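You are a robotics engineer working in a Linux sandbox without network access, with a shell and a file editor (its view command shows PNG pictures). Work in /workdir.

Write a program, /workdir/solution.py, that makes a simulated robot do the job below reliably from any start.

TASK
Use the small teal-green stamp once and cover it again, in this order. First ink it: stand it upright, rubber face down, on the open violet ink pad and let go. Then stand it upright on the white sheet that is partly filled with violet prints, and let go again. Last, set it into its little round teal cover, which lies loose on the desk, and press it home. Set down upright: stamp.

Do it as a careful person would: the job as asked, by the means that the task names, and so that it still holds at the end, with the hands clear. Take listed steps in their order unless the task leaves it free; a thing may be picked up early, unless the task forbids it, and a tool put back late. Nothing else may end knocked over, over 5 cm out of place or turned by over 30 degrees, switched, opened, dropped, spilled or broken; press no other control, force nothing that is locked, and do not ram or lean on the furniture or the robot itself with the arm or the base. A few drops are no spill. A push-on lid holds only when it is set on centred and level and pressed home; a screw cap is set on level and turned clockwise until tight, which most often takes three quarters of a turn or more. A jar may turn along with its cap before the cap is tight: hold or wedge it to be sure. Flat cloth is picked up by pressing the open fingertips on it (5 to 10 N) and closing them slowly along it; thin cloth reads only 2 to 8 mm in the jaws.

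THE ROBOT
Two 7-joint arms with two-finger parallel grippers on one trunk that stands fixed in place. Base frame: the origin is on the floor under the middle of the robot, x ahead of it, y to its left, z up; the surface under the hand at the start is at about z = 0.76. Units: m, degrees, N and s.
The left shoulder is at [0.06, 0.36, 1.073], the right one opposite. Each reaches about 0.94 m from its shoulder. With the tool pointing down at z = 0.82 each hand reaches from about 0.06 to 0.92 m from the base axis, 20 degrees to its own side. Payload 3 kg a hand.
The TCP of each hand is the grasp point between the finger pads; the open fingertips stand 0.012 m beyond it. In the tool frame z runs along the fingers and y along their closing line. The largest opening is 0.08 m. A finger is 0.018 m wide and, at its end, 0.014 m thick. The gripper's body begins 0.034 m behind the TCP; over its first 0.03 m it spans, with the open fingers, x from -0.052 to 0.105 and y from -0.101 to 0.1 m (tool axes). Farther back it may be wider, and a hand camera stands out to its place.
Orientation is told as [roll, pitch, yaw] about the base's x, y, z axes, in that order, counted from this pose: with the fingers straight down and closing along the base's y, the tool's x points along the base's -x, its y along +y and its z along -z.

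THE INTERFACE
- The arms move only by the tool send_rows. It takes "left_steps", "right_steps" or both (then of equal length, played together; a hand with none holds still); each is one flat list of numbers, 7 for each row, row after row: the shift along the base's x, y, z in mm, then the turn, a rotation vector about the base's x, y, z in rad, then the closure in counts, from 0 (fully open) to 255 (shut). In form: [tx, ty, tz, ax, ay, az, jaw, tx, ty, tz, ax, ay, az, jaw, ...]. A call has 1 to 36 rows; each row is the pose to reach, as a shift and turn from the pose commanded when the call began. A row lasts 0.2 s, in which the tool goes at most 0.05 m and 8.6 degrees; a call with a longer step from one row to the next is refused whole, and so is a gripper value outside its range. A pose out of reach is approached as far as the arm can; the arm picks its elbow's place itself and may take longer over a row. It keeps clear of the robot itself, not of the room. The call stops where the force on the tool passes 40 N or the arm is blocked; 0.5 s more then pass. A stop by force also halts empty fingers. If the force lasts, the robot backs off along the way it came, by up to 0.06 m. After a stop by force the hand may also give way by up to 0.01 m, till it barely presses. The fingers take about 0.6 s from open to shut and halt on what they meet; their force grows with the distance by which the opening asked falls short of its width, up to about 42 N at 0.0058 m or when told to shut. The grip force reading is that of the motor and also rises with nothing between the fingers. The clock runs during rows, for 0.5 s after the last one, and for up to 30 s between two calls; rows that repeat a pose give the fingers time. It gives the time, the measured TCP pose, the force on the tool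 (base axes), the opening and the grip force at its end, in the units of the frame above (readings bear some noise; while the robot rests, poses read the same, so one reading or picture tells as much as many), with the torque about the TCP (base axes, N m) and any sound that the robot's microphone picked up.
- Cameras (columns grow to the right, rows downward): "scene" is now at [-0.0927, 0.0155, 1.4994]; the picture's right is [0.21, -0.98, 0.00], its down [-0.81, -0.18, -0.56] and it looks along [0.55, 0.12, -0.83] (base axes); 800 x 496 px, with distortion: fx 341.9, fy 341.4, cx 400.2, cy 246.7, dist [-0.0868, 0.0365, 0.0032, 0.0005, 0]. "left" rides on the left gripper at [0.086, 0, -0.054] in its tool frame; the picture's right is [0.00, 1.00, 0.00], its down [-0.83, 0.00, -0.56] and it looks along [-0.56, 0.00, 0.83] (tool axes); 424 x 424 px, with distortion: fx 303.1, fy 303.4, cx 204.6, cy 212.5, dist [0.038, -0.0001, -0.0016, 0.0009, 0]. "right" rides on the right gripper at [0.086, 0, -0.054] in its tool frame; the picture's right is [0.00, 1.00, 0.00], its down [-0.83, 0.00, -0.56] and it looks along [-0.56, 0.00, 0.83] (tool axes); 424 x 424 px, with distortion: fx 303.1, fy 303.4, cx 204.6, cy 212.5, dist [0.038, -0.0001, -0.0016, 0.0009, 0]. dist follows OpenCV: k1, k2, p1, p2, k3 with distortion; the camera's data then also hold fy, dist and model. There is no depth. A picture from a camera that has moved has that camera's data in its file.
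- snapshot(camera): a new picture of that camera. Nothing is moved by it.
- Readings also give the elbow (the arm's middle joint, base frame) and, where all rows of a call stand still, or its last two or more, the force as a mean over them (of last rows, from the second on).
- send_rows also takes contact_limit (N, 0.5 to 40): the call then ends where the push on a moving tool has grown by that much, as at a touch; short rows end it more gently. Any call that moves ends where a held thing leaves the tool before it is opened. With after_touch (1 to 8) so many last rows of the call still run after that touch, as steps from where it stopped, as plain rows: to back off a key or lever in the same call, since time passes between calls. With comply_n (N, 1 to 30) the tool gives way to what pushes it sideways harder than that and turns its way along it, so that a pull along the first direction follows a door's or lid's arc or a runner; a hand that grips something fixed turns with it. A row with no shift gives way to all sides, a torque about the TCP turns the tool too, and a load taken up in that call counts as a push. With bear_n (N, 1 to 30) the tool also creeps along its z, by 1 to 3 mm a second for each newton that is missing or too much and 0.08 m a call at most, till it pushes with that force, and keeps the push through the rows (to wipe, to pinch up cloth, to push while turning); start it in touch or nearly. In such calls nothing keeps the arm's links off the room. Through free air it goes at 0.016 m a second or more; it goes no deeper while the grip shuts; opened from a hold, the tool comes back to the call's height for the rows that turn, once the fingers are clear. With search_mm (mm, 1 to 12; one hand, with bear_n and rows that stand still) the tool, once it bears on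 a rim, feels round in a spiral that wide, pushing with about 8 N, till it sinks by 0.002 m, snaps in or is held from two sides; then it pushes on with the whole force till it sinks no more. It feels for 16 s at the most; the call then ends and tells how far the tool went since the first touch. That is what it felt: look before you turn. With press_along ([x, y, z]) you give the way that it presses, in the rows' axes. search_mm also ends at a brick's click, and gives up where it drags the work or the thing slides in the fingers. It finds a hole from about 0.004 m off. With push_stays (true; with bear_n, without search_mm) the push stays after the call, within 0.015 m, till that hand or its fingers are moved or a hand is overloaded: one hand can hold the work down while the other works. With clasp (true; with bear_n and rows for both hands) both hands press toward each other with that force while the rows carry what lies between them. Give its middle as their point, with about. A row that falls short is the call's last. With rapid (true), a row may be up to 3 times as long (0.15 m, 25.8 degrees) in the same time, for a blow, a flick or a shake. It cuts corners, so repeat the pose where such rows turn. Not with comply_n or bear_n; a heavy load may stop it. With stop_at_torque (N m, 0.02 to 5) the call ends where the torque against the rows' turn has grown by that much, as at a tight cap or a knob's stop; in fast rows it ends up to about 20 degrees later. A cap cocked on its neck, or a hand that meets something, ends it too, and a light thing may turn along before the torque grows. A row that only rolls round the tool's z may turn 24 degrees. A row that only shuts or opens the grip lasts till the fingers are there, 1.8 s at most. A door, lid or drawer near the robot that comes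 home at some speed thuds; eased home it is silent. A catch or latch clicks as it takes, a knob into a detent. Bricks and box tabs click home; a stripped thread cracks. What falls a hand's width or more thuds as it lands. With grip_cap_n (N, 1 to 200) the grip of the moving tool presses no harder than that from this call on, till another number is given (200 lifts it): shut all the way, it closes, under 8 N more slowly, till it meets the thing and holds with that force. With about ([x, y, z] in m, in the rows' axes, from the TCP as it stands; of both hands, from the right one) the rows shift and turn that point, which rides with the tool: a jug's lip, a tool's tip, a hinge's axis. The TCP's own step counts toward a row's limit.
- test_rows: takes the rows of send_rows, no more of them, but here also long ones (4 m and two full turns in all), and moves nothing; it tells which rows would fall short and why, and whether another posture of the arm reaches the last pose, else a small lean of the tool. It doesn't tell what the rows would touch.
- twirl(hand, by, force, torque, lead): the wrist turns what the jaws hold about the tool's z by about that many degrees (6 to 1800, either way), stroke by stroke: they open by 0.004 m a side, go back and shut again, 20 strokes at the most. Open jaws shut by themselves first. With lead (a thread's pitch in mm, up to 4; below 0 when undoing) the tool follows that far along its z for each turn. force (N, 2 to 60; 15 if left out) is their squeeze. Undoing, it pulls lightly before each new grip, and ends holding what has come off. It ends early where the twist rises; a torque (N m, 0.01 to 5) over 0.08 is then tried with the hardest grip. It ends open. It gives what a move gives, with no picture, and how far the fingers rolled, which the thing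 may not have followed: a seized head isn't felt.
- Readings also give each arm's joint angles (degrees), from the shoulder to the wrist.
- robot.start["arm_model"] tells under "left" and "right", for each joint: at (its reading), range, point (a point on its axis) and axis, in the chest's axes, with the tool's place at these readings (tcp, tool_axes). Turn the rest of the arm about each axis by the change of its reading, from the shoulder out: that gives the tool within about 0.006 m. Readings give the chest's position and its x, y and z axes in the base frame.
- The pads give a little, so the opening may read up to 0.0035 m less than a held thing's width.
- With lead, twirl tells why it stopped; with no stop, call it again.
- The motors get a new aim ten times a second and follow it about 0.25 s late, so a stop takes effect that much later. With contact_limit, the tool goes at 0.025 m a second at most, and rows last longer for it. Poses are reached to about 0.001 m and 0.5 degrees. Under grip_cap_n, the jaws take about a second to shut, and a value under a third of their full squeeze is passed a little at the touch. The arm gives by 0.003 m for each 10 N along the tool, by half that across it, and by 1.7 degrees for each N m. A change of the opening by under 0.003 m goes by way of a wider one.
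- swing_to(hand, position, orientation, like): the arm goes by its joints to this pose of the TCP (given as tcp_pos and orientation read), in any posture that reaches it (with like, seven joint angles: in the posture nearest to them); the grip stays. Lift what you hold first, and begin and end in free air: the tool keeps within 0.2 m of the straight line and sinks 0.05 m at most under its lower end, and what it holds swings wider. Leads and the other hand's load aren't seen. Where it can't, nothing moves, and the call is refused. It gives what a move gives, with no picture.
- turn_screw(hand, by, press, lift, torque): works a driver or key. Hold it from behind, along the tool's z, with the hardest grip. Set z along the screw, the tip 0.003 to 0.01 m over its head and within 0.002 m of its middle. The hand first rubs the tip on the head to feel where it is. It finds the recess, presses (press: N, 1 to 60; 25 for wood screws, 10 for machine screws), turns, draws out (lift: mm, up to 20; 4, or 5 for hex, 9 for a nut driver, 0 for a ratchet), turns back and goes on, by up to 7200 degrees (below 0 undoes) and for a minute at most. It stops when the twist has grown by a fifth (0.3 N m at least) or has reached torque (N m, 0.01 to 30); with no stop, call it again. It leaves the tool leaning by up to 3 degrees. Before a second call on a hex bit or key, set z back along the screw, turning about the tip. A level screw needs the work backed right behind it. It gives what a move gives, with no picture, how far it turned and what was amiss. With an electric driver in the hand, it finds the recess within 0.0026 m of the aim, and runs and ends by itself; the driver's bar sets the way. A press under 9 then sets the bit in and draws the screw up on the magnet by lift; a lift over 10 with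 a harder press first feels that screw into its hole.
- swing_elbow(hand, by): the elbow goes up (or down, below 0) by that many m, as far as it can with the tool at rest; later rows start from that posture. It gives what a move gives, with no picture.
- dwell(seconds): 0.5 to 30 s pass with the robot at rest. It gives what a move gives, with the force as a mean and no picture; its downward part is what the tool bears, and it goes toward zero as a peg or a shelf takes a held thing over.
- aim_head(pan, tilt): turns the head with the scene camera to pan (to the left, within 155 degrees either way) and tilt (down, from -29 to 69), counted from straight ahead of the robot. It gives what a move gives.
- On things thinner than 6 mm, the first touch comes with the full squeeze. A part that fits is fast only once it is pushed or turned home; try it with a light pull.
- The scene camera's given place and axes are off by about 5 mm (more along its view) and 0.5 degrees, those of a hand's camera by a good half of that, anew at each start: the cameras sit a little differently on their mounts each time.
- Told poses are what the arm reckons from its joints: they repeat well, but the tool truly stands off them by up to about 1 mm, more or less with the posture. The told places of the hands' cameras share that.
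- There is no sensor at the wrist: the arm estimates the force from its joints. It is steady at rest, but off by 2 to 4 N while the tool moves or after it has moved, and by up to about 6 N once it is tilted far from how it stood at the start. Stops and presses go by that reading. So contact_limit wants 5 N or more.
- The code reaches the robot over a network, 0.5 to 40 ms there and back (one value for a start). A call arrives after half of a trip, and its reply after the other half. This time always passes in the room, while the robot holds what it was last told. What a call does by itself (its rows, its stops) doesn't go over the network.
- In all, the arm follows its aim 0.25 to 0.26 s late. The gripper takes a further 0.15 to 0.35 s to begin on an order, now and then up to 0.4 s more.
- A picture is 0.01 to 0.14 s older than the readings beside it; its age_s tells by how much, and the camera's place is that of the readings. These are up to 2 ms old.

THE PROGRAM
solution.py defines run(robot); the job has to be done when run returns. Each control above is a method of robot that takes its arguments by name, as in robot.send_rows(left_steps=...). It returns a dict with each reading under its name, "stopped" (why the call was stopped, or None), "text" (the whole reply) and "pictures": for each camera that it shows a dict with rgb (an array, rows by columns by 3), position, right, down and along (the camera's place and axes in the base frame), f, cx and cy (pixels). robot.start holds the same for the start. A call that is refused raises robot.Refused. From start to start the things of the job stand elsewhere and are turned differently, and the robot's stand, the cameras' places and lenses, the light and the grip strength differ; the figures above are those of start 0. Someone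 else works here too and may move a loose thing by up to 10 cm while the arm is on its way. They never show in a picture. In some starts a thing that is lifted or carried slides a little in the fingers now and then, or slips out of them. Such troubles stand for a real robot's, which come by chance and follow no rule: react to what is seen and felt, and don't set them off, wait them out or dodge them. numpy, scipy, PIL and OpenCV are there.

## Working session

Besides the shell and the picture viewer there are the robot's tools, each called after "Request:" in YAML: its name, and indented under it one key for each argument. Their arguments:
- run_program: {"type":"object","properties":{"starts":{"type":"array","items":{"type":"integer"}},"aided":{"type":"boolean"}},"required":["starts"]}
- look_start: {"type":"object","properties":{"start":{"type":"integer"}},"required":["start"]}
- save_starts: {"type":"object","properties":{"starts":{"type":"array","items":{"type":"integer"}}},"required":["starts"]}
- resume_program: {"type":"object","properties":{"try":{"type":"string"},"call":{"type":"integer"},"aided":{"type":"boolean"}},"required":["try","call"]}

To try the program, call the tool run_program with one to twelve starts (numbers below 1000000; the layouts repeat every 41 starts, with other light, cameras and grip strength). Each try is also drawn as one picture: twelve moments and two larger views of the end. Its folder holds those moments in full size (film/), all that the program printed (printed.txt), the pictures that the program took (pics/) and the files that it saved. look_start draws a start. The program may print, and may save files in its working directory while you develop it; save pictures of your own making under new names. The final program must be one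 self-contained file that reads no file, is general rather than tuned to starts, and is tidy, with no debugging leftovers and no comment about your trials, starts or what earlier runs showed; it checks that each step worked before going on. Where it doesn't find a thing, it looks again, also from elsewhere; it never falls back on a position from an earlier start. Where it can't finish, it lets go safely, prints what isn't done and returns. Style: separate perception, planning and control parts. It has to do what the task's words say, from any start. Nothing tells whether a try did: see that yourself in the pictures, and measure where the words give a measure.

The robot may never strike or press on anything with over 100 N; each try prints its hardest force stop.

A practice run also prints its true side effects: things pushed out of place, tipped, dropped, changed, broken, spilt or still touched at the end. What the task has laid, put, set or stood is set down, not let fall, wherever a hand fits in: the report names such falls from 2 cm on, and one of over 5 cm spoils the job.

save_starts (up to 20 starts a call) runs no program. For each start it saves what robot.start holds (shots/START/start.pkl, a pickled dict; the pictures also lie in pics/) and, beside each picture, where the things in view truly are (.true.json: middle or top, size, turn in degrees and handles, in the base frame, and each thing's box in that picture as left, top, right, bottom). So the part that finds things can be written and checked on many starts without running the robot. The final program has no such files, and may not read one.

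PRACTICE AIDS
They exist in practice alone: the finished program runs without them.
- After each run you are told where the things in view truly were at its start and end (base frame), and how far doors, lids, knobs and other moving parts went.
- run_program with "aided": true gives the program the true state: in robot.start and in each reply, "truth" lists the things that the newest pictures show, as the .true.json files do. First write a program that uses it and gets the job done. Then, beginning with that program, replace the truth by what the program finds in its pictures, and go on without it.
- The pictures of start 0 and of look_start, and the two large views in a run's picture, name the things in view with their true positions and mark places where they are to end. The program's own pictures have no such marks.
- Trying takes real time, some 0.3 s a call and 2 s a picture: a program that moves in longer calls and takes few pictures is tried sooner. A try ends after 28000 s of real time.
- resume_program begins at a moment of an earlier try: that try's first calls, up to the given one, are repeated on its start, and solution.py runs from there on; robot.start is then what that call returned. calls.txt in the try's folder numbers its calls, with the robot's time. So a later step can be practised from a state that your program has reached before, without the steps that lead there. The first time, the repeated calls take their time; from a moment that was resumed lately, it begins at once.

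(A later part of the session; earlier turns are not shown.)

```bash
cd /workdir && cat src/10_view.py src/20_desk.py src/25_calib.py
```

```text
# ----------------------------------------------------------------------------
# Perception: cameras
# ----------------------------------------------------------------------------
@dataclass(frozen=True)
class Patch:
    """A level grid of cells; rows run along x and columns along y."""
    x0: float
    y0: float
    rows: int
    cols: int
    cell: float

    @classmethod
    def around(cls, centre, half, cell):
        n = int(round(half / cell))
        return cls(centre[0] - n * cell, centre[1] - n * cell, 2 * n + 1, 2 * n + 1, cell)

    @classmethod
    def covering(cls, points, cell):
        low, high = points[:, :2].min(0), points[:, :2].max(0)
        return cls(*low, *(np.ceil((high - low) / cell).astype(int) + 1), cell)

    def place(self, row, col, z=DESK_Z):
        row, col = np.asarray(row, float), np.asarray(col, float)
        return np.stack([self.x0 + row * self.cell, self.y0 + col * self.cell, np.full(row.shape, z)], -1)

    def places(self, z=DESK_Z):
        return self.place(*np.indices((self.rows, self.cols)), z)

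    def index(self, points):
        return (points[..., 0] - self.x0) / self.cell, (points[..., 1] - self.y0) / self.cell


@dataclass(frozen=True)
class View:
    """A picture with its camera. The columns of axes are right, down and along."""
    rgb: np.ndarray
    position: np.ndarray
    axes: np.ndarray
    lens: np.ndarray
    dist: np.ndarray
    clear: np.ndarray           # False where the robot's own fingers are in the way

    @classmethod
    def of(cls, picture):
        rgb = np.asarray(picture["rgb"], np.float32)
        axes = np.column_stack([picture[k] for k in ("right", "down", "along")])
        lens = np.array([[picture["f"], 0, picture["cx"]],
                         [0, picture.get("fy", picture["f"]), picture["cy"]], [0, 0, 1]])
        return cls(rgb, np.array(picture["position"], float), Rotation.from_matrix(axes).as_matrix(), lens,
                   np.array(picture.get("dist", np.zeros(5)), float), np.ones(rgb.shape[:2], bool))

    def project(self, points):
        """Pixels (column, row) of points; far outside the picture for those out of sight."""
        local = (np.asarray(points) - self.position) @ self.axes
        depth = np.maximum(local[..., 2], 1e-6)
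        x, y = local[..., 0] / depth, local[..., 1] / depth
        r2 = x * x + y * y
        lost = r2 > 2.5
        x, y, r2 = (np.where(lost, 0.0, a) for a in (x, y, r2))
        k1, k2, p1, p2, k3 = self.dist
        radial = 1 + r2 * (k1 + r2 * (k2 + r2 * k3))
        u = self.lens[0, 0] * (x * radial + 2 * p1 * x * y + p2 * (r2 + 2 * x * x)) + self.lens[0, 2]
        v = self.lens[1, 1] * (y * radial + p1 * (r2 + 2 * y * y) + 2 * p2 * x * y) + self.lens[1, 2]
        return np.where(lost[..., None], -1e3, np.stack([u, v], -1))

    def rays(self, pixels):
        """The rays through the pixels, each as long as takes it one metre down."""
        pixels = np.asarray(pixels, float)
        flat = cv2.undistortPoints(pixels.reshape(-1, 1, 2), self.lens, self.dist).reshape(-1, 2)
        rays = np.column_stack([flat, np.ones(len(flat))]) @ self.axes.T
        return (rays / np.maximum(-rays[:, 2:], 1e-3)).reshape(pixels.shape[:-1] + (3,))

    def cast(self, pixels, z):
        """Where the rays through the pixels meet the level plane at height z."""
        return self.position + self.rays(pixels) * (self.position[2] - z)

    def sample(self, image, pixels):
        """Values of an image at an array of pixels, and whether each pixel shows the room."""
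        u, v = (np.ascontiguousarray(pixels[..., k], np.float32) for k in (0, 1))
        values = cv2.remap(image, u, v, cv2.INTER_LINEAR, borderMode=cv2.BORDER_REPLICATE)
        return values, cv2.remap(self.clear.astype(np.float32), u, v, cv2.INTER_LINEAR) > 0.99

    def from_above(self, patch, z=DESK_Z):
        """The picture as a map of the level plane at height z, and which cells were seen."""
        return self.sample(self.rgb, self.project(patch.places(z)))

    def corrected(self, correction):
        """This view with its camera shifted and turned (a rotation vector) in the camera's own axes."""
        return replace(self, position=self.position + self.axes @ correction[:3],
                       axes=self.axes @ Rotation.from_rotvec(correction[3:]).as_matrix())

    def without(self, solids):
        """This view with the outlines of some convex solids (arrays of corners) blanked."""
        clear = self.clear.astype(np.uint8)
        for corners in solids:
            pixels = self.project(corners).reshape(-1, 2)
            pixels = pixels[pixels[:, 0] > -999]
            if len(pixels) > 2:
                cv2.fillConvexPoly(clear, cv2.convexHull(np.round(pixels).astype(np.int32)), 0)
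        return replace(self, clear=clear.astype(bool))


def smooth(image, sigma):
    return cv2.GaussianBlur(image, (0, 0), sigma)


def disc(radius):
    r = max(1, int(round(radius)))
    return cv2.getStructuringElement(cv2.MORPH_ELLIPSE, (2 * r + 1, 2 * r + 1))


def opened(mask, radius):
    return cv2.morphologyEx(mask.astype(np.uint8), cv2.MORPH_OPEN, disc(radius)).astype(bool)


def closed(mask, radius):
    return cv2.morphologyEx(mask.astype(np.uint8), cv2.MORPH_CLOSE, disc(radius)).astype(bool)


def grown(mask, radius):
    return cv2.dilate(mask.astype(np.uint8), disc(radius)).astype(bool)


def shares(rgb):
    """Red, green and blue as shares of their sum; very dark pixels come out grey."""
    total = rgb.sum(-1, keepdims=True)
    return np.moveaxis((rgb + 3) / (total + 9), -1, 0)


def tints(rgb):
    """Log ratios of green to red and of blue to green; very dark pixels come out grey."""
    red, green, blue = np.moveaxis(np.log(rgb + 5), -1, 0)
    return green - red, blue - green


def violet(rgb, least=0.42):
    return tints(smooth(rgb, 0.7))[1] > least


def detail(rgb, seen, fine, coarse):
    """Band-passed log brightness per colour, which changes little with exposure and glare."""
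    log = np.log(rgb + 12) * seen[..., None]
    weight = seen.astype(np.float32)
    near, far = (smooth(log, s) / np.maximum(smooth(weight, s), 1e-3)[..., None] for s in (fine, coarse))
    return ((near - far) * seen[..., None]).astype(np.float32)


# ----------------------------------------------------------------------------
# Perception: the desk, its walls and what stands tall on it
# ----------------------------------------------------------------------------
@dataclass(frozen=True)
class Desk:
    """The desk top in its own axes: ahead, toward the window, and left, toward the side wall."""
    turn: float
    near: float
    far: float
    wall: float

    def local(self, points):
        return points @ heading(self.turn), points @ heading(self.turn + 90.0)

    def place(self, ahead, left, z=DESK_Z):
        return ahead * heading(self.turn) + left * heading(self.turn + 90.0) + z * UP

    def room(self, points):
        """Distance from the side wall, which begins at the near edge, and from the window."""
        ahead, left = self.local(points)
        before, beside = self.near - ahead, self.wall - left
        corner = np.hypot(np.maximum(before, 0), np.maximum(beside, 0)) + np.minimum(np.maximum(before, beside), 0)
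        return np.minimum(corner, self.far - ahead)

    def holds(self, points, margin=0.0):
        ahead, left = self.local(points)
        return (ahead > self.near + margin) & (ahead < self.far - margin) & (left < self.wall - margin)

    def corners(self, width):
        return np.array([self.place(a, b) for a in (self.near, self.far) for b in (self.wall, self.wall - width)])


def wood_mask(rgb, seen):
    rgb = smooth(rgb, 0.8)
    red, green, blue = shares(rgb)
    brown = seen & (red - blue > 0.09) & (red - green > 0.015) & (green - blue > 0.03) & (rgb[..., 0] > 55)
    if brown.sum() < 200:
        return np.zeros_like(brown)
    return opened(brown & (rgb[..., 0] > 0.55 * np.median(rgb[..., 0][brown])), 1)


def find_desk(views, cell=0.004):
    """Fits the desk's three edges to the wood that the views show. Unseen wood only makes it smaller."""
    patch = Patch(-0.1, -0.8, int(1.4 / cell), int(2.0 / cell), cell)
    places = patch.places()
    wood, rim = np.zeros((2, patch.rows, patch.cols), bool)
    for view in views:
        rgb, seen = view.from_above(patch)
        mask = wood_mask(rgb, seen)
        wood |= mask
        rim |= mask & grown(~mask, 1) & ~grown(~seen, 2)
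    labels, _ = ndimage.label(opened(wood, 2))
    wood = (labels > 0) & (np.bincount(labels.ravel())[labels] * cell ** 2 > 0.003)
    if wood.sum() * cell ** 2 < 0.03 or not (rim & wood).any():
        return None

    def straightness(turn):
        bins = np.arange(-2, 2, cell)
        counts = [ndimage.gaussian_filter1d(np.histogram(edge @ heading(turn + a), bins)[0].astype(float), 1.0)
                  for a in (0.0, 90.0)]
        return sum((c ** 2).sum() for c in counts)

    edge, top = places[rim & wood], places[wood]
    turn = max(np.arange(0, 90, 0.25), key=straightness)
    turn = max(turn + np.array([-180.0, -90.0, 0.0, 90.0]), key=lambda t: np.percentile(top @ heading(t), 2))
    ahead, left = top @ heading(turn), top @ heading(turn + 90.0)

    def bound(values):
        """The highest value that a strip a few centimetres long still reaches."""
        return np.sort(values)[-min(len(values), int(0.06 / cell))]

    wall = bound(left)
    return Desk(float(turn), -bound(-ahead[left > wall - 0.25]), bound(ahead[left > wall - 0.8]), wall)


def raised_points(view, other):
    """Points of a view that match the other view far better well above the desk than on it."""
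    levels = np.arange(-0.02, 0.076, 0.005)
    rays = view.rays(np.stack(np.indices(view.clear.shape)[::-1], -1))
    own, their = (detail(v.rgb, v.clear, 0.9, 6.0) for v in (view, other))
    costs, seen = [], ~grown(~view.clear, 4)
    for level in levels:
        marks, shown = other.sample(their, other.project(view.position + rays * (view.position[2] - DESK_Z - level)))
        costs.append(smooth(((marks - own) ** 2).mean(-1), 2.0))
        seen &= ~grown(~shown, 4)
    costs = np.array(costs)
    flat, best = costs[levels < 0.016].min(0), costs.min(0)
    texture = smooth((own ** 2).mean(-1), 2.0)
    sure = opened(seen & (best < 0.4 * flat) & (best < 0.3 * texture) & (flat - best > 0.002) & (best < costs[-1]), 1)
    return view.position + rays[sure] * (view.position[2] - DESK_Z - levels[costs.argmin(0)[sure]])[:, None]


def tall_things(views, desk, patch):
    """A map of the heights of what stands tall on the desk, from a row of overlapping views."""
    heights, votes = np.zeros((2, patch.rows, patch.cols))
    for view, other in [*zip(views, views[1:]), *zip(views[1:], views)]:
        points = raised_points(view, other)
        points = points[desk.holds(points, 0.02)]
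        row, col = np.round(patch.index(points)).astype(int)
        inside = (row >= 0) & (row < patch.rows) & (col >= 0) & (col < patch.cols)
        found = np.zeros_like(heights)
        np.maximum.at(found, (row[inside], col[inside]), points[inside, 2] - DESK_Z)
        heights = np.maximum(heights, found)
        votes += grown(found > 0, 1)
    return np.where(votes >= 3, heights, 0.0)


# ----------------------------------------------------------------------------
# Perception: how a hand's camera really sits on its mount
# ----------------------------------------------------------------------------
def matching_pixels(first, second, patch):
    """Pairs of pixels at which two views show the same spots of the desk's plane."""
    maps, seen = zip(*(view.from_above(patch) for view in (first, second)))
    both = ~grown(~(seen[0] & seen[1]), 6)
    marks = [detail(m, s, 1.6, 8.0)[..., :2].mean(-1) for m, s in zip(maps, seen)]
    if both.mean() < 0.1:
        return np.zeros((2, 0, 2))
    one, two = (np.clip(128 + 40 * m / m[both].std(), 0, 255).astype(np.uint8) for m in marks)
    spots = cv2.goodFeaturesToTrack(one, 150, 0.08, 10, mask=(~grown(~both, 14)).astype(np.uint8), blockSize=9)
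    if spots is None:
        return np.zeros((2, 0, 2))
    there, found, _ = cv2.calcOpticalFlowPyrLK(one, two, spots, None, winSize=(31, 31), maxLevel=2)
    back, _, _ = cv2.calcOpticalFlowPyrLK(two, one, there, None, winSize=(31, 31), maxLevel=2)
    good = (found[:, 0] > 0) & (np.linalg.norm(back - spots, axis=-1)[:, 0] < 0.5)
    return np.array([view.project(patch.place(cells[good, 0, 1], cells[good, 0, 0]))
                     for view, cells in ((first, spots), (second, there))])


def calibrate(views, centre):
    """The camera's correction that makes views of the desk around centre agree, or None."""
    patch = Patch.around(centre, 0.11, 0.0007)
    pairs = [(a, b) for a in range(len(views)) for b in range(a)]
    doubt = np.repeat([0.004, 0.006], 3)
    correction = np.zeros(6)
    for tolerance in (0.001, 0.0003, 0.0002):
        fixed = [view.corrected(correction) for view in views]
        matches = [(a, b, matching_pixels(fixed[a], fixed[b], patch)) for a, b in pairs]
        matches = [match for match in matches if match[2].shape[1] >= 10]
        if len(matches) < len(views):
            return None

        def gaps(x):
            return np.vstack([views[a].corrected(x).cast(pixels[0], DESK_Z) - views[b].corrected(x).cast(pixels[1], DESK_Z)
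                              for a, b, pixels in matches])[:, :2]

        correction = least_squares(lambda x: np.append(gaps(x) / tolerance, x / doubt), correction,
                                   loss="soft_l1", x_scale=doubt).x
    return correction if np.median(np.linalg.norm(gaps(correction), axis=1)) < 0.0008 else None
```

```bash
cd /workdir && cat src/30_teal.py src/40_flat.py src/45_things.py
```

```text
# ----------------------------------------------------------------------------
# Perception: the stamp and its cover, by their outlines
# ----------------------------------------------------------------------------
def frame_about(axis, other):
    """Three axes as rows: the first at right angles to both vectors, the last along axis."""
    first = unit(np.cross(axis, other))
    return np.array([first, np.cross(axis, first), axis])


def surface_of(profile):
    """Rings of points on a body of revolution about z."""
    heights = np.union1d(profile[:, 0], np.arange(0, profile[-1, 0], 0.0015))
    radii = np.interp(heights, *profile.T)
    return radii[:, None, None] * heading(np.arange(0.0, 360.0, 4.0)) + heights[:, None, None] * UP


STAMP, COVER, COVERED_STAMP = (surface_of(p) for p in (STAMP_PROFILE, COVER_PROFILE, COVERED_PROFILE))


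@dataclass(frozen=True)
class Piece:
    """A round teal thing: its shape, the middle of its foot, its axis, and how well a picture bore it out."""
    shape: np.ndarray
    foot: np.ndarray
    axis: np.ndarray
    support: float = 0.0

    @property
    def middle(self):
        return self.foot + self.axis * self.shape[-1, 0, 2] / 2

    @property
    def tilt(self):
        return np.degrees(np.arccos(np.clip(self.axis[2], -1, 1)))

    @property
    def lying(self):
        return self.tilt > 45

    @property
    def frame(self):
        return frame_about(self.axis, np.eye(3)[np.argmin(np.abs(self.axis))])

    @property
    def surface(self):
        return self.foot + self.shape @ self.frame

    @property
    def level(self):
        """The height of its lowest point."""
        return self.surface[..., 2].min()

    def moved(self, turn, shift):
        return replace(self, foot=turn @ self.foot + shift, axis=turn @ self.axis)

    def silhouette(self, view):
        mask = np.zeros(view.clear.shape, np.uint8)
        rings = np.round(16 * view.project(self.surface[:, ::2])).astype(np.int32)
        if rings.min() > -15000:
            for lower, upper in zip(rings, rings[1:]):
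                cv2.fillConvexPoly(mask, cv2.convexHull(np.vstack([lower, upper])), 1, shift=4)
        return mask.astype(bool)


def outline(view, piece):
    """Points of the piece's shape that lie on its outline in a view, with the outward directions there."""
    mask = piece.silhouette(view).astype(np.uint8)
    borders, _ = cv2.findContours(mask, cv2.RETR_EXTERNAL, cv2.CHAIN_APPROX_NONE)
    if not borders or len(borders[0]) < 12:
        return np.zeros((0, 3)), np.zeros((0, 2))
    border = borders[0][::1 + len(borders[0]) // 130, 0]
    down, right = np.gradient(smooth(mask.astype(np.float32), 2.0))
    normals = -unit(np.column_stack([g[border[:, 1], border[:, 0]] for g in (right, down)]) + 1e-9)
    pixels = view.project(piece.surface).reshape(-1, 2)
    out, along = (n @ pixels.T - (n * border).sum(1, keepdims=True) for n in (normals, normals[:, ::-1] * [-1, 1]))
    chosen = np.argmax(np.where((np.abs(along) < 2) & (out < 3), out, -np.inf), 1)
    return piece.shape.reshape(-1, 3)[chosen], normals


def teal_signals(view, shape):
    """Three images: one that falls from teal to desk or sheet, one that falls from teal to pad, and blueness."""
    red_weight = 1.15 if shape is COVER else 1.6            # ink stains make the stamp dark rather than green
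    rgb = smooth(view.rgb, 0.8)
    red, green, blue = np.moveaxis(rgb, -1, 0)
    return np.dstack([green - red_weight * red, 2 * green - red - 0.7 * blue, tints(rgb)[1]])


@dataclass(frozen=True)
class Edges:
    """Where teal ends along a set of lines in a picture."""
    pixels: np.ndarray
    strength: np.ndarray
    in_sight: np.ndarray
    on_pad: np.ndarray          # the pad lies behind the edge
    faded: np.ndarray           # the teal turns into the pad's colour before it ends


def teal_edges(view, signals, pixels, normals, reach):
    steps = np.arange(-reach - 1, reach + 1.01, 0.25)
    values, seen = view.sample(signals, pixels[:, None] + steps[:, None] * normals[:, None])
    in_sight, on_pad = seen[:, np.abs(steps) < 2.1].all(1), values[:, steps > 1, 2].max(1) > 0.52
    values = np.where(on_pad[:, None], values[..., 1], values[..., 0])
    falls = np.where(seen[:, :-4] & seen[:, 4:], values[:, :-4] - values[:, 4:], 0)
    steps = steps[2:-2]
    best = np.argmax(falls * (1 - 0.3 * (steps / reach) ** 2), 1)
    strength = falls[np.arange(len(best)), best]
    peak = np.maximum(falls - 0.6 * strength[:, None], 0) * (np.abs(steps - steps[best, None]) < 2.1)
    found = pixels + ((peak * steps).sum(1) / np.maximum(peak.sum(1), 1e-6))[:, None] * normals
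    within, beyond = view.sample(signals, np.array([found - 2 * normals, found + 2 * normals]))[0][..., 2]
    return Edges(found, strength, in_sight, on_pad, on_pad & ((within > 0.05) | (beyond < 0.52)))


def tamed(misses):
    """Misses whose squares grow only slowly once they are large."""
    return np.sign(misses) * np.sqrt(np.log1p(misses ** 2))


def fit_outline(view, guess, doubt, reach):
    """Moves a piece till its outline lies on the picture's edges.

    Doubt tells how far it may shift sideways, in depth (a lying piece: in height) and along its
    axis, and how far it may lean (rad) in the first two of these directions.
    """
    signals = teal_signals(view, guess.shape)
    sight = guess.middle - view.position
    scale = view.lens[0, 0] / np.linalg.norm(sight)
    frame = frame_about(guess.axis, UP if guess.lying else sight)
    half, doubt = guess.shape[-1, 0, 2] / 2, np.array(doubt)

    def posed(x):
        shift, lean = np.split(x * doubt, [3])
        axis = unit(np.append(lean, 1.0) @ frame)
        return replace(guess, foot=guess.middle + shift @ frame - half * axis, axis=axis)

    def misses(x):
        piece = posed(x)
        return ((view.project(piece.foot + points @ piece.frame) - pixels) * normals).sum(1)

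    x = np.zeros(5)
    for width in np.maximum(np.round(scale * reach * np.array([1.0, 0.6, 0.3, 0.0])), 2):
        piece = posed(x)
        points, normals = outline(view, piece)
        if not len(points):
            return replace(guess, support=0.0)
        edges = teal_edges(view, signals, view.project(piece.foot + points @ piece.frame), normals, width)
        judged = edges.in_sight & ~(edges.faded & (points[:, 2] < INKED_HEIGHT) & (guess.shape is STAMP))
        good = judged & (edges.strength > max(2.0, 0.2 * np.percentile(edges.strength, 75)))
        if good.sum() < 10 or edges.in_sight.mean() < 0.3:
            return replace(guess, support=0.0)
        points, normals, pixels = points[good], normals[good], edges.pixels[good]
        weight = np.sqrt(40 / len(points))
        x = least_squares(lambda x: np.append(weight * tamed(misses(x) / (0.25 * width)), x), x, xtol=1e-4).x
    tolerance = max(0.6, 0.0004 * scale) * np.where(edges.on_pad[good], 1.5, 1.0)
    return replace(posed(x), support=(np.abs(misses(x)) < tolerance).sum() / judged.sum())


def teal_mask(view):
    greener, bluer = tints(smooth(view.rgb, 0.8))
    return view.clear & (greener > 0.22) & (greener - bluer > 0.17) & (bluer > -0.4)


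def teal_blobs(view, desk):
    """Masks of the teal patches on the desk that have about the size of the stamp or its cover."""
    labels, count = ndimage.label(closed(teal_mask(view), 2))
    for label in 1 + np.flatnonzero(np.bincount(labels.ravel())[1:] >= 12):
        blob = labels == label
        place = view.cast(ndimage.center_of_mass(blob)[::-1], DESK_Z + 0.01)
        area = blob.sum() * (np.linalg.norm(place - view.position) / view.lens[0, 0]) ** 2
        if 0.00004 < area < 0.0022 and desk.holds(place, -0.02):
            yield blob


def guesses(view, blob):
    """What a teal patch may be: the cover, or the stamp standing or lying on the desk or the pad."""
    pixels = np.argwhere(blob)[:, ::-1]
    low = view.cast(pixels.mean(0), DESK_Z + 0.003)
    away = unit((low - view.position) * [1, 1, 0])
    for shift in (0.0, 0.007):
        yield Piece(COVER, low + shift * away - 0.003 * UP, UP)
    for level in (DESK_Z, DESK_Z + PAD_HEIGHT):
        yield Piece(STAMP, view.cast(pixels.mean(0), level + 0.018) - 0.018 * UP, UP)
        if level == DESK_Z or violet(view.rgb)[grown(blob, 6) & ~grown(blob, 3)].mean() > 0.3:
            spread = view.cast(pixels, level + LYING_HEIGHT)
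            lengthwise = np.linalg.eigh(np.cov(spread.T))[1][:, -1]
            for way in (lengthwise, -lengthwise):
                axis = unit(way - np.tan(np.radians(LYING_SLOPE)) * UP)
                yield Piece(STAMP, spread.mean(0) - 0.017 * axis, axis)


def fit_resting(view, guess, reach=0.007):
    """Fits a piece that stands or lies on a level surface."""
    return fit_outline(view, guess, (0.01, 0.0003, 0.01, 0.4, 0.005) if guess.lying else (0.01, 0.01, 0, 0, 0), reach)


def on_pad(view, piece):
    """Whether the surface round a piece is violet."""
    ring = piece.middle * [1, 1, 0] + piece.level * UP + 0.017 * heading(np.arange(0.0, 360.0, 10.0))
    masks = np.dstack([violet(view.rgb), piece.silhouette(view)]).astype(np.float32)
    (values,), (seen,) = view.sample(masks, view.project(ring[None]))
    return 2 * (values[:, 0] > 0.5)[seen & (values[:, 1] == 0)].sum() > (seen & (values[:, 1] == 0)).sum()


def merit(view, piece, blob):
    """How well a piece explains a teal patch: edges met, no teal left over, and a stamp teal all over."""
    inside = piece.silhouette(view) & view.clear
    spill = (blob & ~grown(inside, 1)).sum() / blob.sum()
    if piece.shape is COVER or not inside.any():
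        return piece.support - 1.5 * spill
    bare = max(0.7 - blob[inside].mean(), 0)
    wrong_level = on_pad(view, piece) != (piece.level > DESK_Z + PAD_HEIGHT / 2)
    return piece.support - 1.5 * spill - bare - 0.2 * wrong_level


def find_pieces(view, desk):
    """Each stamp or cover that a view may show, with its lead over the other reading of that patch.

    A patch that is partly out of sight has no lead.
    """
    fringe = grown(np.pad(~view.clear, 1, constant_values=True), 3)[1:-1, 1:-1]
    for blob in teal_blobs(view, desk):
        fits = [fit_resting(view, guess) for guess in guesses(view, blob)]
        merits = np.array([merit(view, fit, blob) for fit in fits])
        is_cover = np.array([fit.shape is COVER for fit in fits])
        for own in (is_cover, ~is_cover):
            best = np.argmax(np.where(own, merits, -np.inf))
            if merits[best] > 0.5:
                lead = merits[best] - max(merits[~own].max(), 0.3)
                yield fits[best], min(lead, 0.0) if (blob & fringe).any() else lead


def find_piece(views, desk, shape):
    """The clearest sighting of the stamp or the cover, or None."""
    sightings = [(piece, lead) for view in views for piece, lead in find_pieces(view, desk)
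                 if piece.shape is shape and lead > 0.12]
    return max(sightings, key=lambda sighting: sighting[1])[0] if sightings else None


def follow_piece(view, piece):
    """A resting piece's exact place, if the view shows it about where it was; else None."""
    fit = max((fit_resting(view, piece, reach) for reach in (0.002, 0.007)), key=lambda fit: fit.support)
    inside = fit.silhouette(view) & view.clear
    return fit if fit.support > 0.62 and teal_mask(view)[inside].mean() > 0.1 else None


def find_held_stamp(view, grasped):
    """The stamp between the fingers, or None. Since the grasp it may have slid along its axis and leant sideways."""
    fits = [fit_outline(view, replace(grasped, foot=grasped.foot - slide * grasped.axis),
                        (0.002, 0.0002, 0.005, 0.08, 0.007), 0.004) for slide in (0.0, 0.005, 0.010)]
    best = max(fits, key=lambda fit: fit.support)
    return best if best.support > 0.35 else None


# ----------------------------------------------------------------------------
# Perception: the ink pad and the sheet, by their colours and sizes
# ----------------------------------------------------------------------------
@dataclass(frozen=True)
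class Rectangle:
    centre: np.ndarray
    turn: float
    size: tuple

    def depth(self, points):
        """How far inside the nearest edge the points lie."""
        offsets = points - self.centre
        return np.minimum(*(side / 2 - np.abs(offsets @ heading(self.turn + a)) for side, a in zip(self.size, (0, 90))))


def fit_rectangle(evidence, patch, size):
    """The rectangle of a given size with the highest mean evidence, and that mean."""
    cells = Patch.around((0, 0), np.hypot(*size) / 2, patch.cell).places(0.0)
    best, best_mean = None, -np.inf
    for turn in np.arange(0.0, 180.0, 3.0):
        kernel = np.clip(0.5 + Rectangle(np.zeros(3), turn, size).depth(cells) / patch.cell, 0, 1).astype(np.float32)
        means = cv2.filter2D(evidence.astype(np.float32), -1, kernel / kernel.sum(), borderType=cv2.BORDER_CONSTANT)
        if means.max() > best_mean:
            best = Rectangle(patch.place(*np.unravel_index(means.argmax(), means.shape)), turn, size)
            best_mean = means.max()
    return best, best_mean


def vote(masks, seen):
    """1 where most of the views that see a cell say yes, -1 where they don't, 0 where none sees it."""
    yes, count = np.sum(np.logical_and(masks, seen), 0), np.sum(seen, 0)
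    return np.where(count == 0, 0, np.where(2 * yes > count, 1, -1))


def find_pad(views, patch):
    maps, seen = zip(*(view.from_above(patch, DESK_Z + PAD_HEIGHT / 2) for view in views))
    evidence = vote([violet(rgb) for rgb in maps], seen)
    pad, mean = fit_rectangle(evidence, patch, PAD_SIZE)
    inside = evidence[pad.depth(patch.places()) > 0.004]
    return pad if mean > 0.4 and (inside < 0).mean() < 0.1 else None


def paper_and_ink(view, patch):
    """Maps of printed-on paper, of the violet ink on it, and of what the view sees."""
    rgb, seen = view.from_above(patch)
    bluer = tints(smooth(rgb, 0.7))[1]
    wider_than_a_print = disc(0.014 / patch.cell)
    ground = cv2.morphologyEx(np.where(seen, bluer, 1).astype(np.float32), cv2.MORPH_OPEN, wider_than_a_print)
    bright = cv2.morphologyEx(rgb[..., 1] * seen, cv2.MORPH_CLOSE, wider_than_a_print)
    ink = seen & (bluer - ground > 0.1) & (ground > 0.0) & (ground < 0.38) & (bright > 70) & (rgb[..., 1] < 0.9 * bright)
    printed = opened(closed(ink, 0.015 / patch.cell), 0.012 / patch.cell)
    ink &= grown(printed, 0.025 / patch.cell)
    if ink.sum() * patch.cell ** 2 < 0.0003:
        return np.zeros_like(seen), np.zeros_like(seen), seen
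    tint, level = np.median(ground[ink]), np.median(bright[ink])
    return seen & (bluer > tint - 0.09) & (ground < 0.42) & (bright > 0.5 * level), ink, seen


def find_sheet(views, patch):
    """The middle of the prints on the sheet, and the blank spot nearest to the sheet's centre; or None."""
    papers, inks, seen = zip(*(paper_and_ink(view, patch) for view in views))
    seen = [shown & ink.any() for shown, ink in zip(seen, inks)]
    ink = np.any(inks, 0)
    sheet, mean = fit_rectangle(vote(papers, seen) + 0.5 * ink, patch, SHEET_SIZE)
    places = patch.places()
    ink &= sheet.depth(places) > 0
    if mean < 0.7 or ink.sum() * patch.cell ** 2 < 0.002:
        return None
    blank = np.minimum(ndimage.distance_transform_edt(~closed(ink, 0.035 / patch.cell)) * patch.cell, 0.018)
    worth = 10 * blank - np.linalg.norm(places - sheet.centre, axis=-1) - (sheet.depth(places) < 0.04)
    return places[ink].mean(0), places[np.unravel_index(worth.argmax(), worth.shape)]


def on_sheet(view, point):
    """Whether a view shows the printed sheet all round a point."""
    patch = Patch.around(point, 0.12, 0.002)
    paper, _, seen = paper_and_ink(view, patch)
    around = seen & (apart(patch.places(), point) < 0.03)
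    return around.sum() * patch.cell ** 2 > 0.0005 and paper[around].mean() > 0.9


# ----------------------------------------------------------------------------
# Perception: the things of the job, as last seen
# Each has a place (None while it is lost) and finds itself anew in views.
# ----------------------------------------------------------------------------
class Thing:
    name = ""
    place = None

    def find(self, views, desk):
        """Updates the place from some views; False if they don't show the thing."""
        raise NotImplementedError

    def bears(self, stamp):
        """Whether the stamp stands where it is meant to stand on this thing."""
        return not stamp.lying and apart(stamp.foot, self.place) < 0.015 and abs(stamp.foot[2] - self.place[2]) < 0.004


class TealThing(Thing):
    shape = None
    piece = None

    def find(self, views, desk):
        piece = (self.piece and follow_piece(views[-1], self.piece)) or find_piece(views, desk, self.shape)
        self.piece = piece or self.piece
        return piece is not None


class Stamp(TealThing):
    name = "the teal stamp"
    shape = STAMP

    @property
    def place(self):
        return self.piece and self.piece.foot


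class Cover(TealThing):
    name = "the teal cover"
    shape = COVER

    @property
    def place(self):
        return self.piece and self.piece.foot + COVER_FLOOR * UP


class Pad(Thing):
    name = "the violet ink pad"

    def find(self, views, desk):
        pad = find_pad(views, Patch.covering(desk.corners(SURVEY_WIDTH), 0.002))
        if pad:
            self.place = pad.centre + PAD_HEIGHT * UP
        return pad is not None


class Sheet(Thing):
    name = "the printed sheet"
    prints = None

    def find(self, views, desk):
        if self.place is not None and on_sheet(views[-1], self.place):
            return True
        found = find_sheet(views, Patch.covering(desk.corners(SURVEY_WIDTH), 0.003))
        if found:
            self.prints, self.place = found
        return found is not None
```

Request:
run_program:
  starts: [0,3]
  aided: true

```text
start 0: the program ran to its end; ended at 132 s after 74 calls; force stops 0; side effects: none; picture: runs/021_start0/film.png
truly, at the start (base frame, m): teal smile stamp middle [0.795, 0.075, 0.78], turned -137.0 degrees; violet ink pad middle [0.493, 0.129, 0.766], turned -41.0 degrees; half stamped sheet middle [0.623, -0.191, 0.76], its own corners [[0.463, -0.105, 0.76], [0.489, -0.314, 0.76], [0.784, -0.277, 0.76], [0.758, -0.069, 0.761]], 100% lying open; cover of the teal stamp middle [0.561, 0.018, 0.763], turned 39.0 degrees; pink wink stamp middle [0.638, -0.065, 0.782], turned -50.0 degrees; cream heart stamp middle [0.671, -0.059, 0.782], turned -100.0 degrees; cover of the pink stamp middle [0.638, -0.065, 0.763], turned -50.0 degrees; cover of the cream stamp middle [0.671, -0.059, 0.763], turned -100.0 degrees; lid of the violet ink pad middle [0.7, 0.2, 0.766], turned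 -90.0 degrees
truly, at the end (base frame, m): teal smile stamp middle [0.561, 0.018, 0.782], turned -165.0 degrees; violet ink pad middle [0.493, 0.128, 0.766], turned -41.0 degrees; half stamped sheet middle [0.623, -0.192, 0.76], its own corners [[0.466, -0.1, 0.76], [0.484, -0.309, 0.76], [0.78, -0.284, 0.76], [0.762, -0.075, 0.761]], 100% lying open; cover of the teal stamp middle [0.561, 0.018, 0.763], turned 39.0 degrees; lid of the red ink pad middle [0.54, -0.73, 0.77], turned -86.0 degrees; red ink pad middle [0.54, -0.728, 0.766], turned -86.0 degrees; lid of the violet ink pad middle [0.7, 0.2, 0.766], turned -90.0 degrees
74 calls, pictures 24, cpu 17

start 3: the program ran to its end; ended at 197 s after 99 calls; force stops 0; side effects: none; picture: runs/021_start3/film.png
truly, at the start (base frame, m): teal smile stamp middle [0.217, 0.698, 0.78], turned 28.0 degrees; violet ink pad middle [0.551, 0.643, 0.766], turned -59.0 degrees; half stamped sheet middle [0.576, 0.377, 0.76], its own corners [[0.402, 0.324, 0.76], [0.567, 0.195, 0.76], [0.75, 0.429, 0.76], [0.584, 0.558, 0.761]], 100% lying open; cover of the teal stamp middle [0.695, 0.637, 0.763], turned -75.0 degrees; lid of the violet ink pad middle [0.353, 0.707, 0.766], turned -45.0 degrees
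truly, at the end (base frame, m): teal smile stamp middle [0.694, 0.637, 0.782], turned -176.0 degrees; violet ink pad middle [0.552, 0.643, 0.766], turned -59.0 degrees; half stamped sheet middle [0.596, 0.389, 0.76], its own corners [[0.428, 0.32, 0.76], [0.605, 0.207, 0.76], [0.765, 0.457, 0.76], [0.588, 0.57, 0.761]], 100% lying open; cover of the teal stamp middle [0.694, 0.637, 0.763], turned -75.0 degrees; pink wink stamp middle [0.497, 0.476, 0.782], turned -5.0 degrees; cover of the pink stamp middle [0.497, 0.476, 0.763], turned -5.0 degrees; cream heart stamp middle [0.516, 0.504, 0.782], turned -55.0 degrees
30 On the way to the violet ink pad: the left arm was stopped in row 9 (left hand): the held thing left the tool; the commanded pose is now the measured one.
99 calls, pictures 30, cpu 19
```

```bash
cd /workdir && cat runs/021_start3/debug.txt | cut -c1-220; cat runs/021_start0/debug.txt | cut -c1-200
```

```text
   13 find sheet True [532.  312.9 760. ]
   21 calibrate [-0.  -2.2  2.1 -2.1  5.9  1.7]
   21 find pad True [550.  642.9 772. ]
   21 find cover True [694.8 637.4 762. ] sup 1.00 err [-0.2  0.4 -0.1] true tilt 0
   21 find stamp True [217. 698. 760.] tilt 0 sup 0.97 err [-0.   0.  -0.4] true tilt 0
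   21 plan_carry left pitch 0>0 yaw 135>135 z 0.816 cost 22
   23 find stamp True [216.3 698.  760. ] tilt 0 sup 0.95 err [-0.7 -0.  -0.4] true tilt 0
   26 find stamp True [216.7 697.9 760. ] tilt 0 sup 0.96 err [-0.3 -0.1 -0.4] true tilt 0
   [30 send_rows] stopped in row 9 (left hand): the held thing left the tool; the commanded pose is now the 
On the way to the violet ink pad: the left arm was stopped in row 9 (left hand): the held thing left the tool; the commanded pose is now the measured one.
   34 find stamp True [490.  702.5 774.6] tilt 100 sup 0.82 err [-0.1  0.3  0. ] true tilt 101
   34 plan_carry left pitch -22>58 yaw -55>-55 z 0.797 cost 96
   36 find stamp True [488.9 703.1 774.4] tilt 100 sup 0.96 err [-1.1  1.  -0.2] true tilt 101
   39 find stamp True [488.2 703.9 774.2] tilt 100 sup 0.93 err [-1.8  1.8 -0.4] true tilt 101
   47 find stamp True [478.  719.7 760.2] tilt 0 sup 1.00 err [-1.   0.7 -0.1] true tilt 0
   47 plan_carry left pitch 0>0 yaw -60>-60 z 0.816 cost 11
   49 find stamp True [478.1 719.7 760.2] tilt 0 sup 1.00 err [-0.9  0.7 -0.1] true tilt 0
   52 find stamp True [478.3 719.4 760.2] tilt 0 sup 0.95 err [-0.7  0.4 -0.1] true tilt 0
   56 look_holding foot [ 0.4 -0.  30.3] axis [0. 0.] sup 1.00 open 18.6 z 25.0 tilt 0.2 err [-0.4  0.5 -0.3] true tilt 0
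   56 find pad True [552.  644.9 772. ]
   58 look_holding foot [ 0.4  0.1 30.3] axis [ 0.1 -0.2] sup 1.00 open 18.6 z 17.3 tilt 0.1 err [-0.6  0.3 -0. ] true tilt 0
   60 dab True z 42.7 F [-2.7, -1.5, 10.9]
   63 find stamp True [551.8 643.7 772. ] tilt 0 sup 1.00 err [-0.2 -0.3 -0.4] true tilt 0
Done: ink the stamp.
   63 plan_carry left pitch 0>0 yaw -60>-60 z 0.816 cost 9
   65 find stamp True [552.2 643.6 772. ] tilt 0 sup 1.00 err [ 0.2 -0.4 -0.4] true tilt 0
   68 find stamp True [552.4 643.2 772. ] tilt 0 sup 1.00 err [ 0.4 -0.8 -0.4] true tilt 0
   73 look_holding foot [ 1.  -0.1 29.3] axis [-1.5  0.2] sup 0.98 open 18.8 z 26.7 tilt 1.6 err [ 0.2 -0.1 -0.7] true tilt 0
   73 find sheet True [532.  312.9 760. ]
   75 look_holding foot [ 0.9  0.  29.3] axis [-1.4  0.1] sup 0.88 open 18.8 z 5.2 tilt 1.5 err [ 0.4  0.2 -0.2] true tilt 1
   77 dab True z 28.7 F [-3.8, 0.3, 12.2]
   80 find stamp True [531.1 312.5 760. ] tilt 0 sup 1.00 err [ 0.1  0.5 -0.4] true tilt 0
Done: stamp the sheet.
   80 plan_carry left pitch 0>0 yaw -30>45 z 0.816 cost 16
   82 find stamp True [531.3 312.8 760. ] tilt 0 sup 0.99 err [ 0.3  0.8 -0.4] true tilt 0
   85 find stamp True [531.6 312.4 760. ] tilt 0 sup 0.88 err [ 0.6  0.4 -0.4] true tilt 0
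   90 look_holding foot [ 0.7 -0.  30.2] axis [-0.1  0.1] sup 0.94 open 18.8 z 25.6 tilt 0.3 err [ 0.1  1.3 -0.7] true tilt 0
   90 find cover True [694.3 638.3 762. ] sup 1.00 err [-0.7  1.3 -0.1] true tilt 0
   92 look_holding foot [ 0.5  0.2 30.2] axis [ 0.1 -0.7] sup 0.77 open 18.8 z 10.8 tilt 0.9 err [ 0.2  1.6 -0.5] true tilt 0
   [93 send_rows] heard: snap | stopped in row 14 (left hand): the force on the tool changed by as much as was asked; the 
   93 touch_down True z 31.3 F [-0.5, -0.9, 0.7]
   95 dab True z 31.3 F [-2.0, -0.9, 11.6]
   98 find stamp True [694.  637.8 760. ] tilt 0 sup 1.00 err [ 0.   0.8 -1.4] true tilt 0
Done: cover the stamp.
calls, pictures 30, cpu 19
   13 find sheet True [ 549.3 -210.1  760. ]
   21 calibrate [ 1.9 -2.4  2.3  2.6  2.5 -2.7]
   21 find pad True [494.3 128.9 772. ]
   21 find cover True [561.5  17.9 762. ] sup 1.00 err [ 0.5 -0.1 -0.1] true tilt 0
   21 find stamp True [795.1  74.9 760. ] tilt 0 sup 1.00 err [ 0.1 -0.1 -0.4] true tilt 0
   21 plan_carry left pitch 0>0 yaw 15>15 z 0.816 cost 17
   23 find stamp True [795.1  74.9 760. ] tilt 0 sup 1.00 err [ 0.1 -0.1 -0.4] true tilt 0
   26 find stamp True [794.8  75.  760. ] tilt 0 sup 0.93 err [-0.2  0.  -0.4] true tilt 0
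   31 look_holding foot [ 0.5  0.  29.7] axis [-0.1  0.1] sup 0.92 open 18.7 z 25.7 tilt 0.0 err [ 0.  -0.5 -0.7] true tilt 0
   31 find pad True [492.3 128.9 772. ]
   33 look_holding foot [ 0.5 -0.2 29.6] axis [-0.1  0.1] sup 0.82 open 18.7 z 17.4 tilt 0.0 err [ 0.2 -0.3  0. ] true tilt 0
   35 dab True z 42.2 F [-1.1, 3.5, 12.4]
   38 find stamp True [492.9 129.1 772. ] tilt 0 sup 0.90 err [ 0.9  0.1 -0.4] true tilt 0
Done: ink the stamp.
   38 plan_carry left pitch 0>0 yaw 15>15 z 0.816 cost 9
   40 find stamp True [492.7 129.  772. ] tilt 0 sup 0.88 err [ 0.7  0.  -0.4] true tilt 0
   43 find stamp True [491.3 128.7 772. ] tilt 0 sup 0.88 err [-0.7 -0.3 -0.4] true tilt 0
   48 look_holding foot [ 0.1  0.1 29.8] axis [0.2 0.5] sup 0.91 open 18.7 z 27.2 tilt 0.8 err [-0.7  0.  -0.2] true tilt 0
   48 find sheet True [ 549.3 -210.1  760. ]
   50 look_holding foot [ 0.1  0.3 29.8] axis [ 0.2 -0.7] sup 0.92 open 18.7 z 4.6 tilt 0.5 err [ 0.1 -0.1 -0.8] true tilt 0
   52 dab True z 29.8 F [1.0, 3.1, 10.1]
   55 find stamp True [ 547.5 -206.8  760. ] tilt 0 sup 0.81 err [ 0.5  0.2 -0.4] true tilt 0
Done: stamp the sheet.
   55 plan_carry left pitch 0>0 yaw 15>15 z 0.816 cost 7
   57 find stamp True [ 547.7 -206.4  760. ] tilt 0 sup 0.85 err [ 0.7  0.6 -0.4] true tilt 0
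   60 find stamp True [ 547.3 -206.6  760. ] tilt 0 sup 0.91 err [ 0.3  0.4 -0.4] true tilt 0
   65 look_holding foot [-0.3  0.4 30.2] axis [-0.2 -1.2] sup 0.92 open 18.7 z 25.9 tilt 1.3 err [-0.2 -0.2 -0.4] true tilt 0
   65 find cover True [561.1  17.8 762. ] sup 1.00 err [ 0.1 -0.2 -0.1] true tilt 0
   67 look_holding foot [-0.3  0.4 30.2] axis [-0.1 -0.6] sup 0.74 open 18.7 z 10.7 tilt 0.7 err [ 0.3 -0.2 -0.7] true tilt 0
   [68 send_rows] heard: snap | stopped in row 13 (left hand): the force on the tool changed by as much as was asked; the 
   68 touch_down True z 31.7 F [-0.1, 1.5, 1.0]
   70 dab True z 31.5 F [-0.9, 3.4, 13.0]
   73 find stamp True [561.2  18.1 760. ] tilt 0 sup 0.99 err [ 0.2  0.1 -1.4] true tilt 0
Done: cover the stamp.
calls, pictures 24, cpu 17
```

View /workdir/runs/021_start3/film.png

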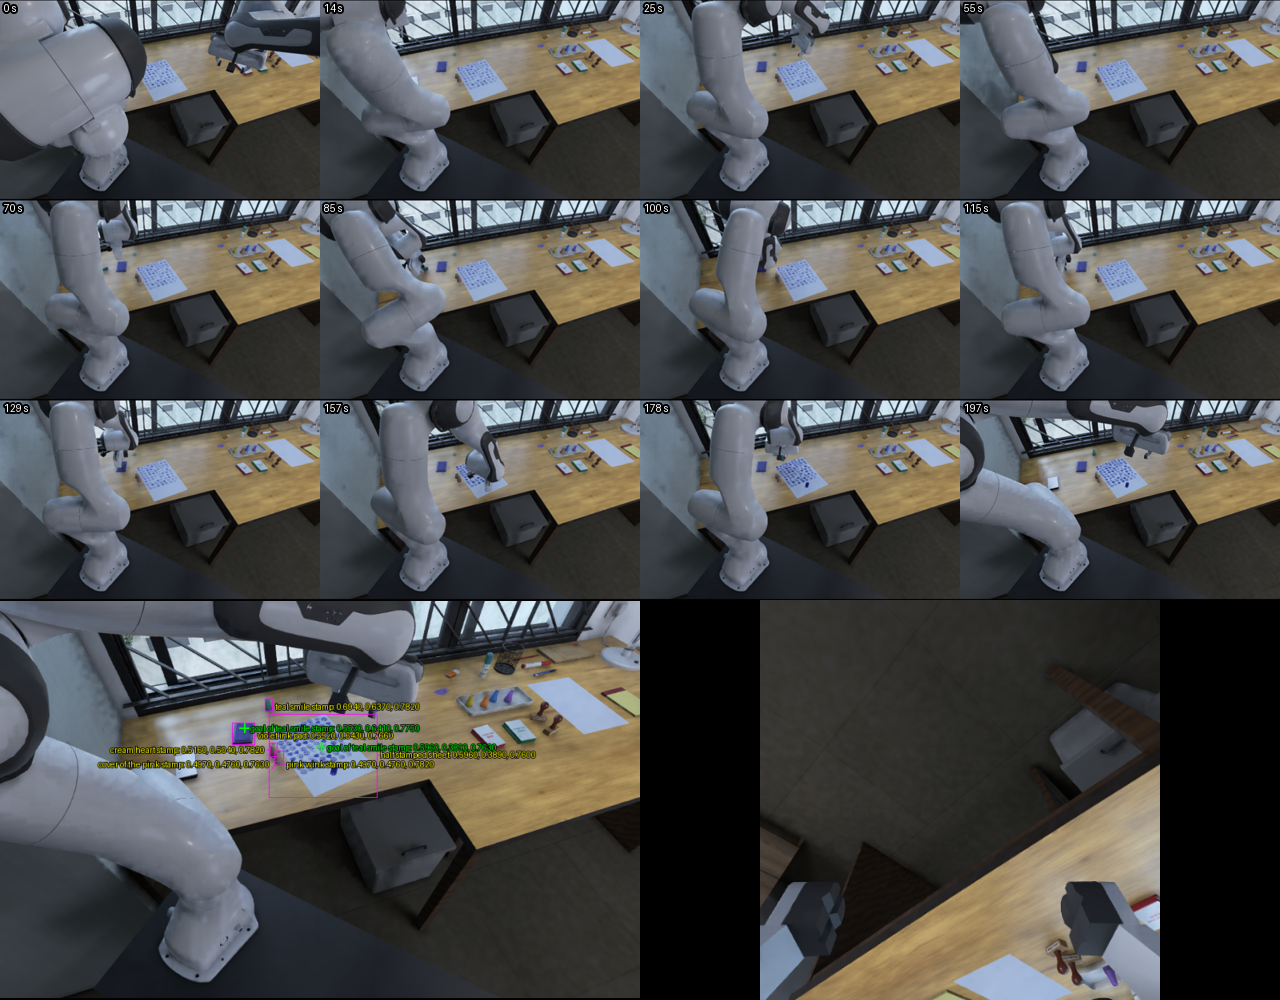

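```bash
cd /workdir && cat moves.py; python3 moves.py runs/021_start3; cat sheet.py; python3 sheet.py runs/021_start3; ls runs/021_start3 runs/021_start3/pics | head -50
```

```text
import sys,pickle,numpy as np
from dev import things
for d in sys.argv[1:]:
    log=pickle.load(open(d+'/log.pkl','rb')); last={}; print(d)
    for i,(n,k,r) in enumerate(log):
        if 'left_tcp_pos' in r: R=r
        for name,t in things(r).items():
            c=np.array(t['centre'])
            if name in last and np.linalg.norm(c-last[name][0])>0.004 and not (name=='teal smile stamp' and min(np.linalg.norm(c-R[h+'_tcp_pos']) for h in ('left','right'))<0.03):
                print('  ',last[name][1],'->',i,n,name,last[name][0],c,t.get('tilt'),'tcp',R['left_tcp_pos'],'t',R['time'])
            last[name]=(c,i)
runs/021_start3
   29 -> 30 send_rows teal smile stamp [0.455 0.66  0.805] [0.479 0.718 0.771] 101 tcp [0.5464, 0.6477, 0.816] t 66.3
   75 -> 76 send_rows half stamped sheet [0.576 0.377 0.76 ] [0.587 0.384 0.76 ] None tcp [0.5331, 0.3115, 0.7885] t 154.5
   76 -> 77 send_rows half stamped sheet [0.587 0.384 0.76 ] [0.591 0.386 0.76 ] None tcp [0.5315, 0.3119, 0.7887] t 155.2
   77 -> 78 send_rows half stamped sheet [0.591 0.386 0.76 ] [0.596 0.389 0.76 ] None tcp [0.5315, 0.3119, 0.7897] t 157.1
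import sys,cv2,glob,numpy as np,os
def sheet(files,out,cols=4,size=400,crop=None):
    ims=[]
    for f in files:
        im=cv2.imread(f)
        if 'scene' not in f: im=im[::-1,::-1]
        if crop: im=im[crop[1]:crop[3],crop[0]:crop[2]]
        im=cv2.resize(im,(size,size),interpolation=cv2.INTER_CUBIC); cv2.putText(im,os.path.basename(f)[:-4],(3,15),0,.5,(0,255,255)); ims.append(im)
    while len(ims)%cols: ims.append(np.zeros_like(ims[0]))
    cv2.imwrite(out,np.vstack([np.hstack(ims[i:i+cols]) for i in range(0,len(ims),cols)]))
if __name__=='__main__':
    fs=sorted(glob.glob(sys.argv[1]+'/pics/*.png'))[3:]
    sheet(fs,'v/a.png',5,320)
runs/021_start3:
calls.txt
debug.txt
film
film.png
log.pkl
pics
printed.txt
solution.py

runs/021_start3/pics:
000_left.json
000_left.png
000_right.json
000_right.png
000_scene.json
000_scene.png
007_left.json
007_left.png
009_left.json
009_left.png
011_left.json
011_left.png
014_left.json
014_left.png
016_left.json
016_left.png
019_left.json
019_left.png
021_left.json
021_left.png
024_left.json
024_left.png
026_left.json
026_left.png
029_left.json
029_left.png
033_left.json
033_left.png
043_left.json
043_left.png
046_left.json
046_left.png
050_left.json
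050_left.png
060_left.json
060_left.png
063_left.json
063_left.png
066_left.json
```

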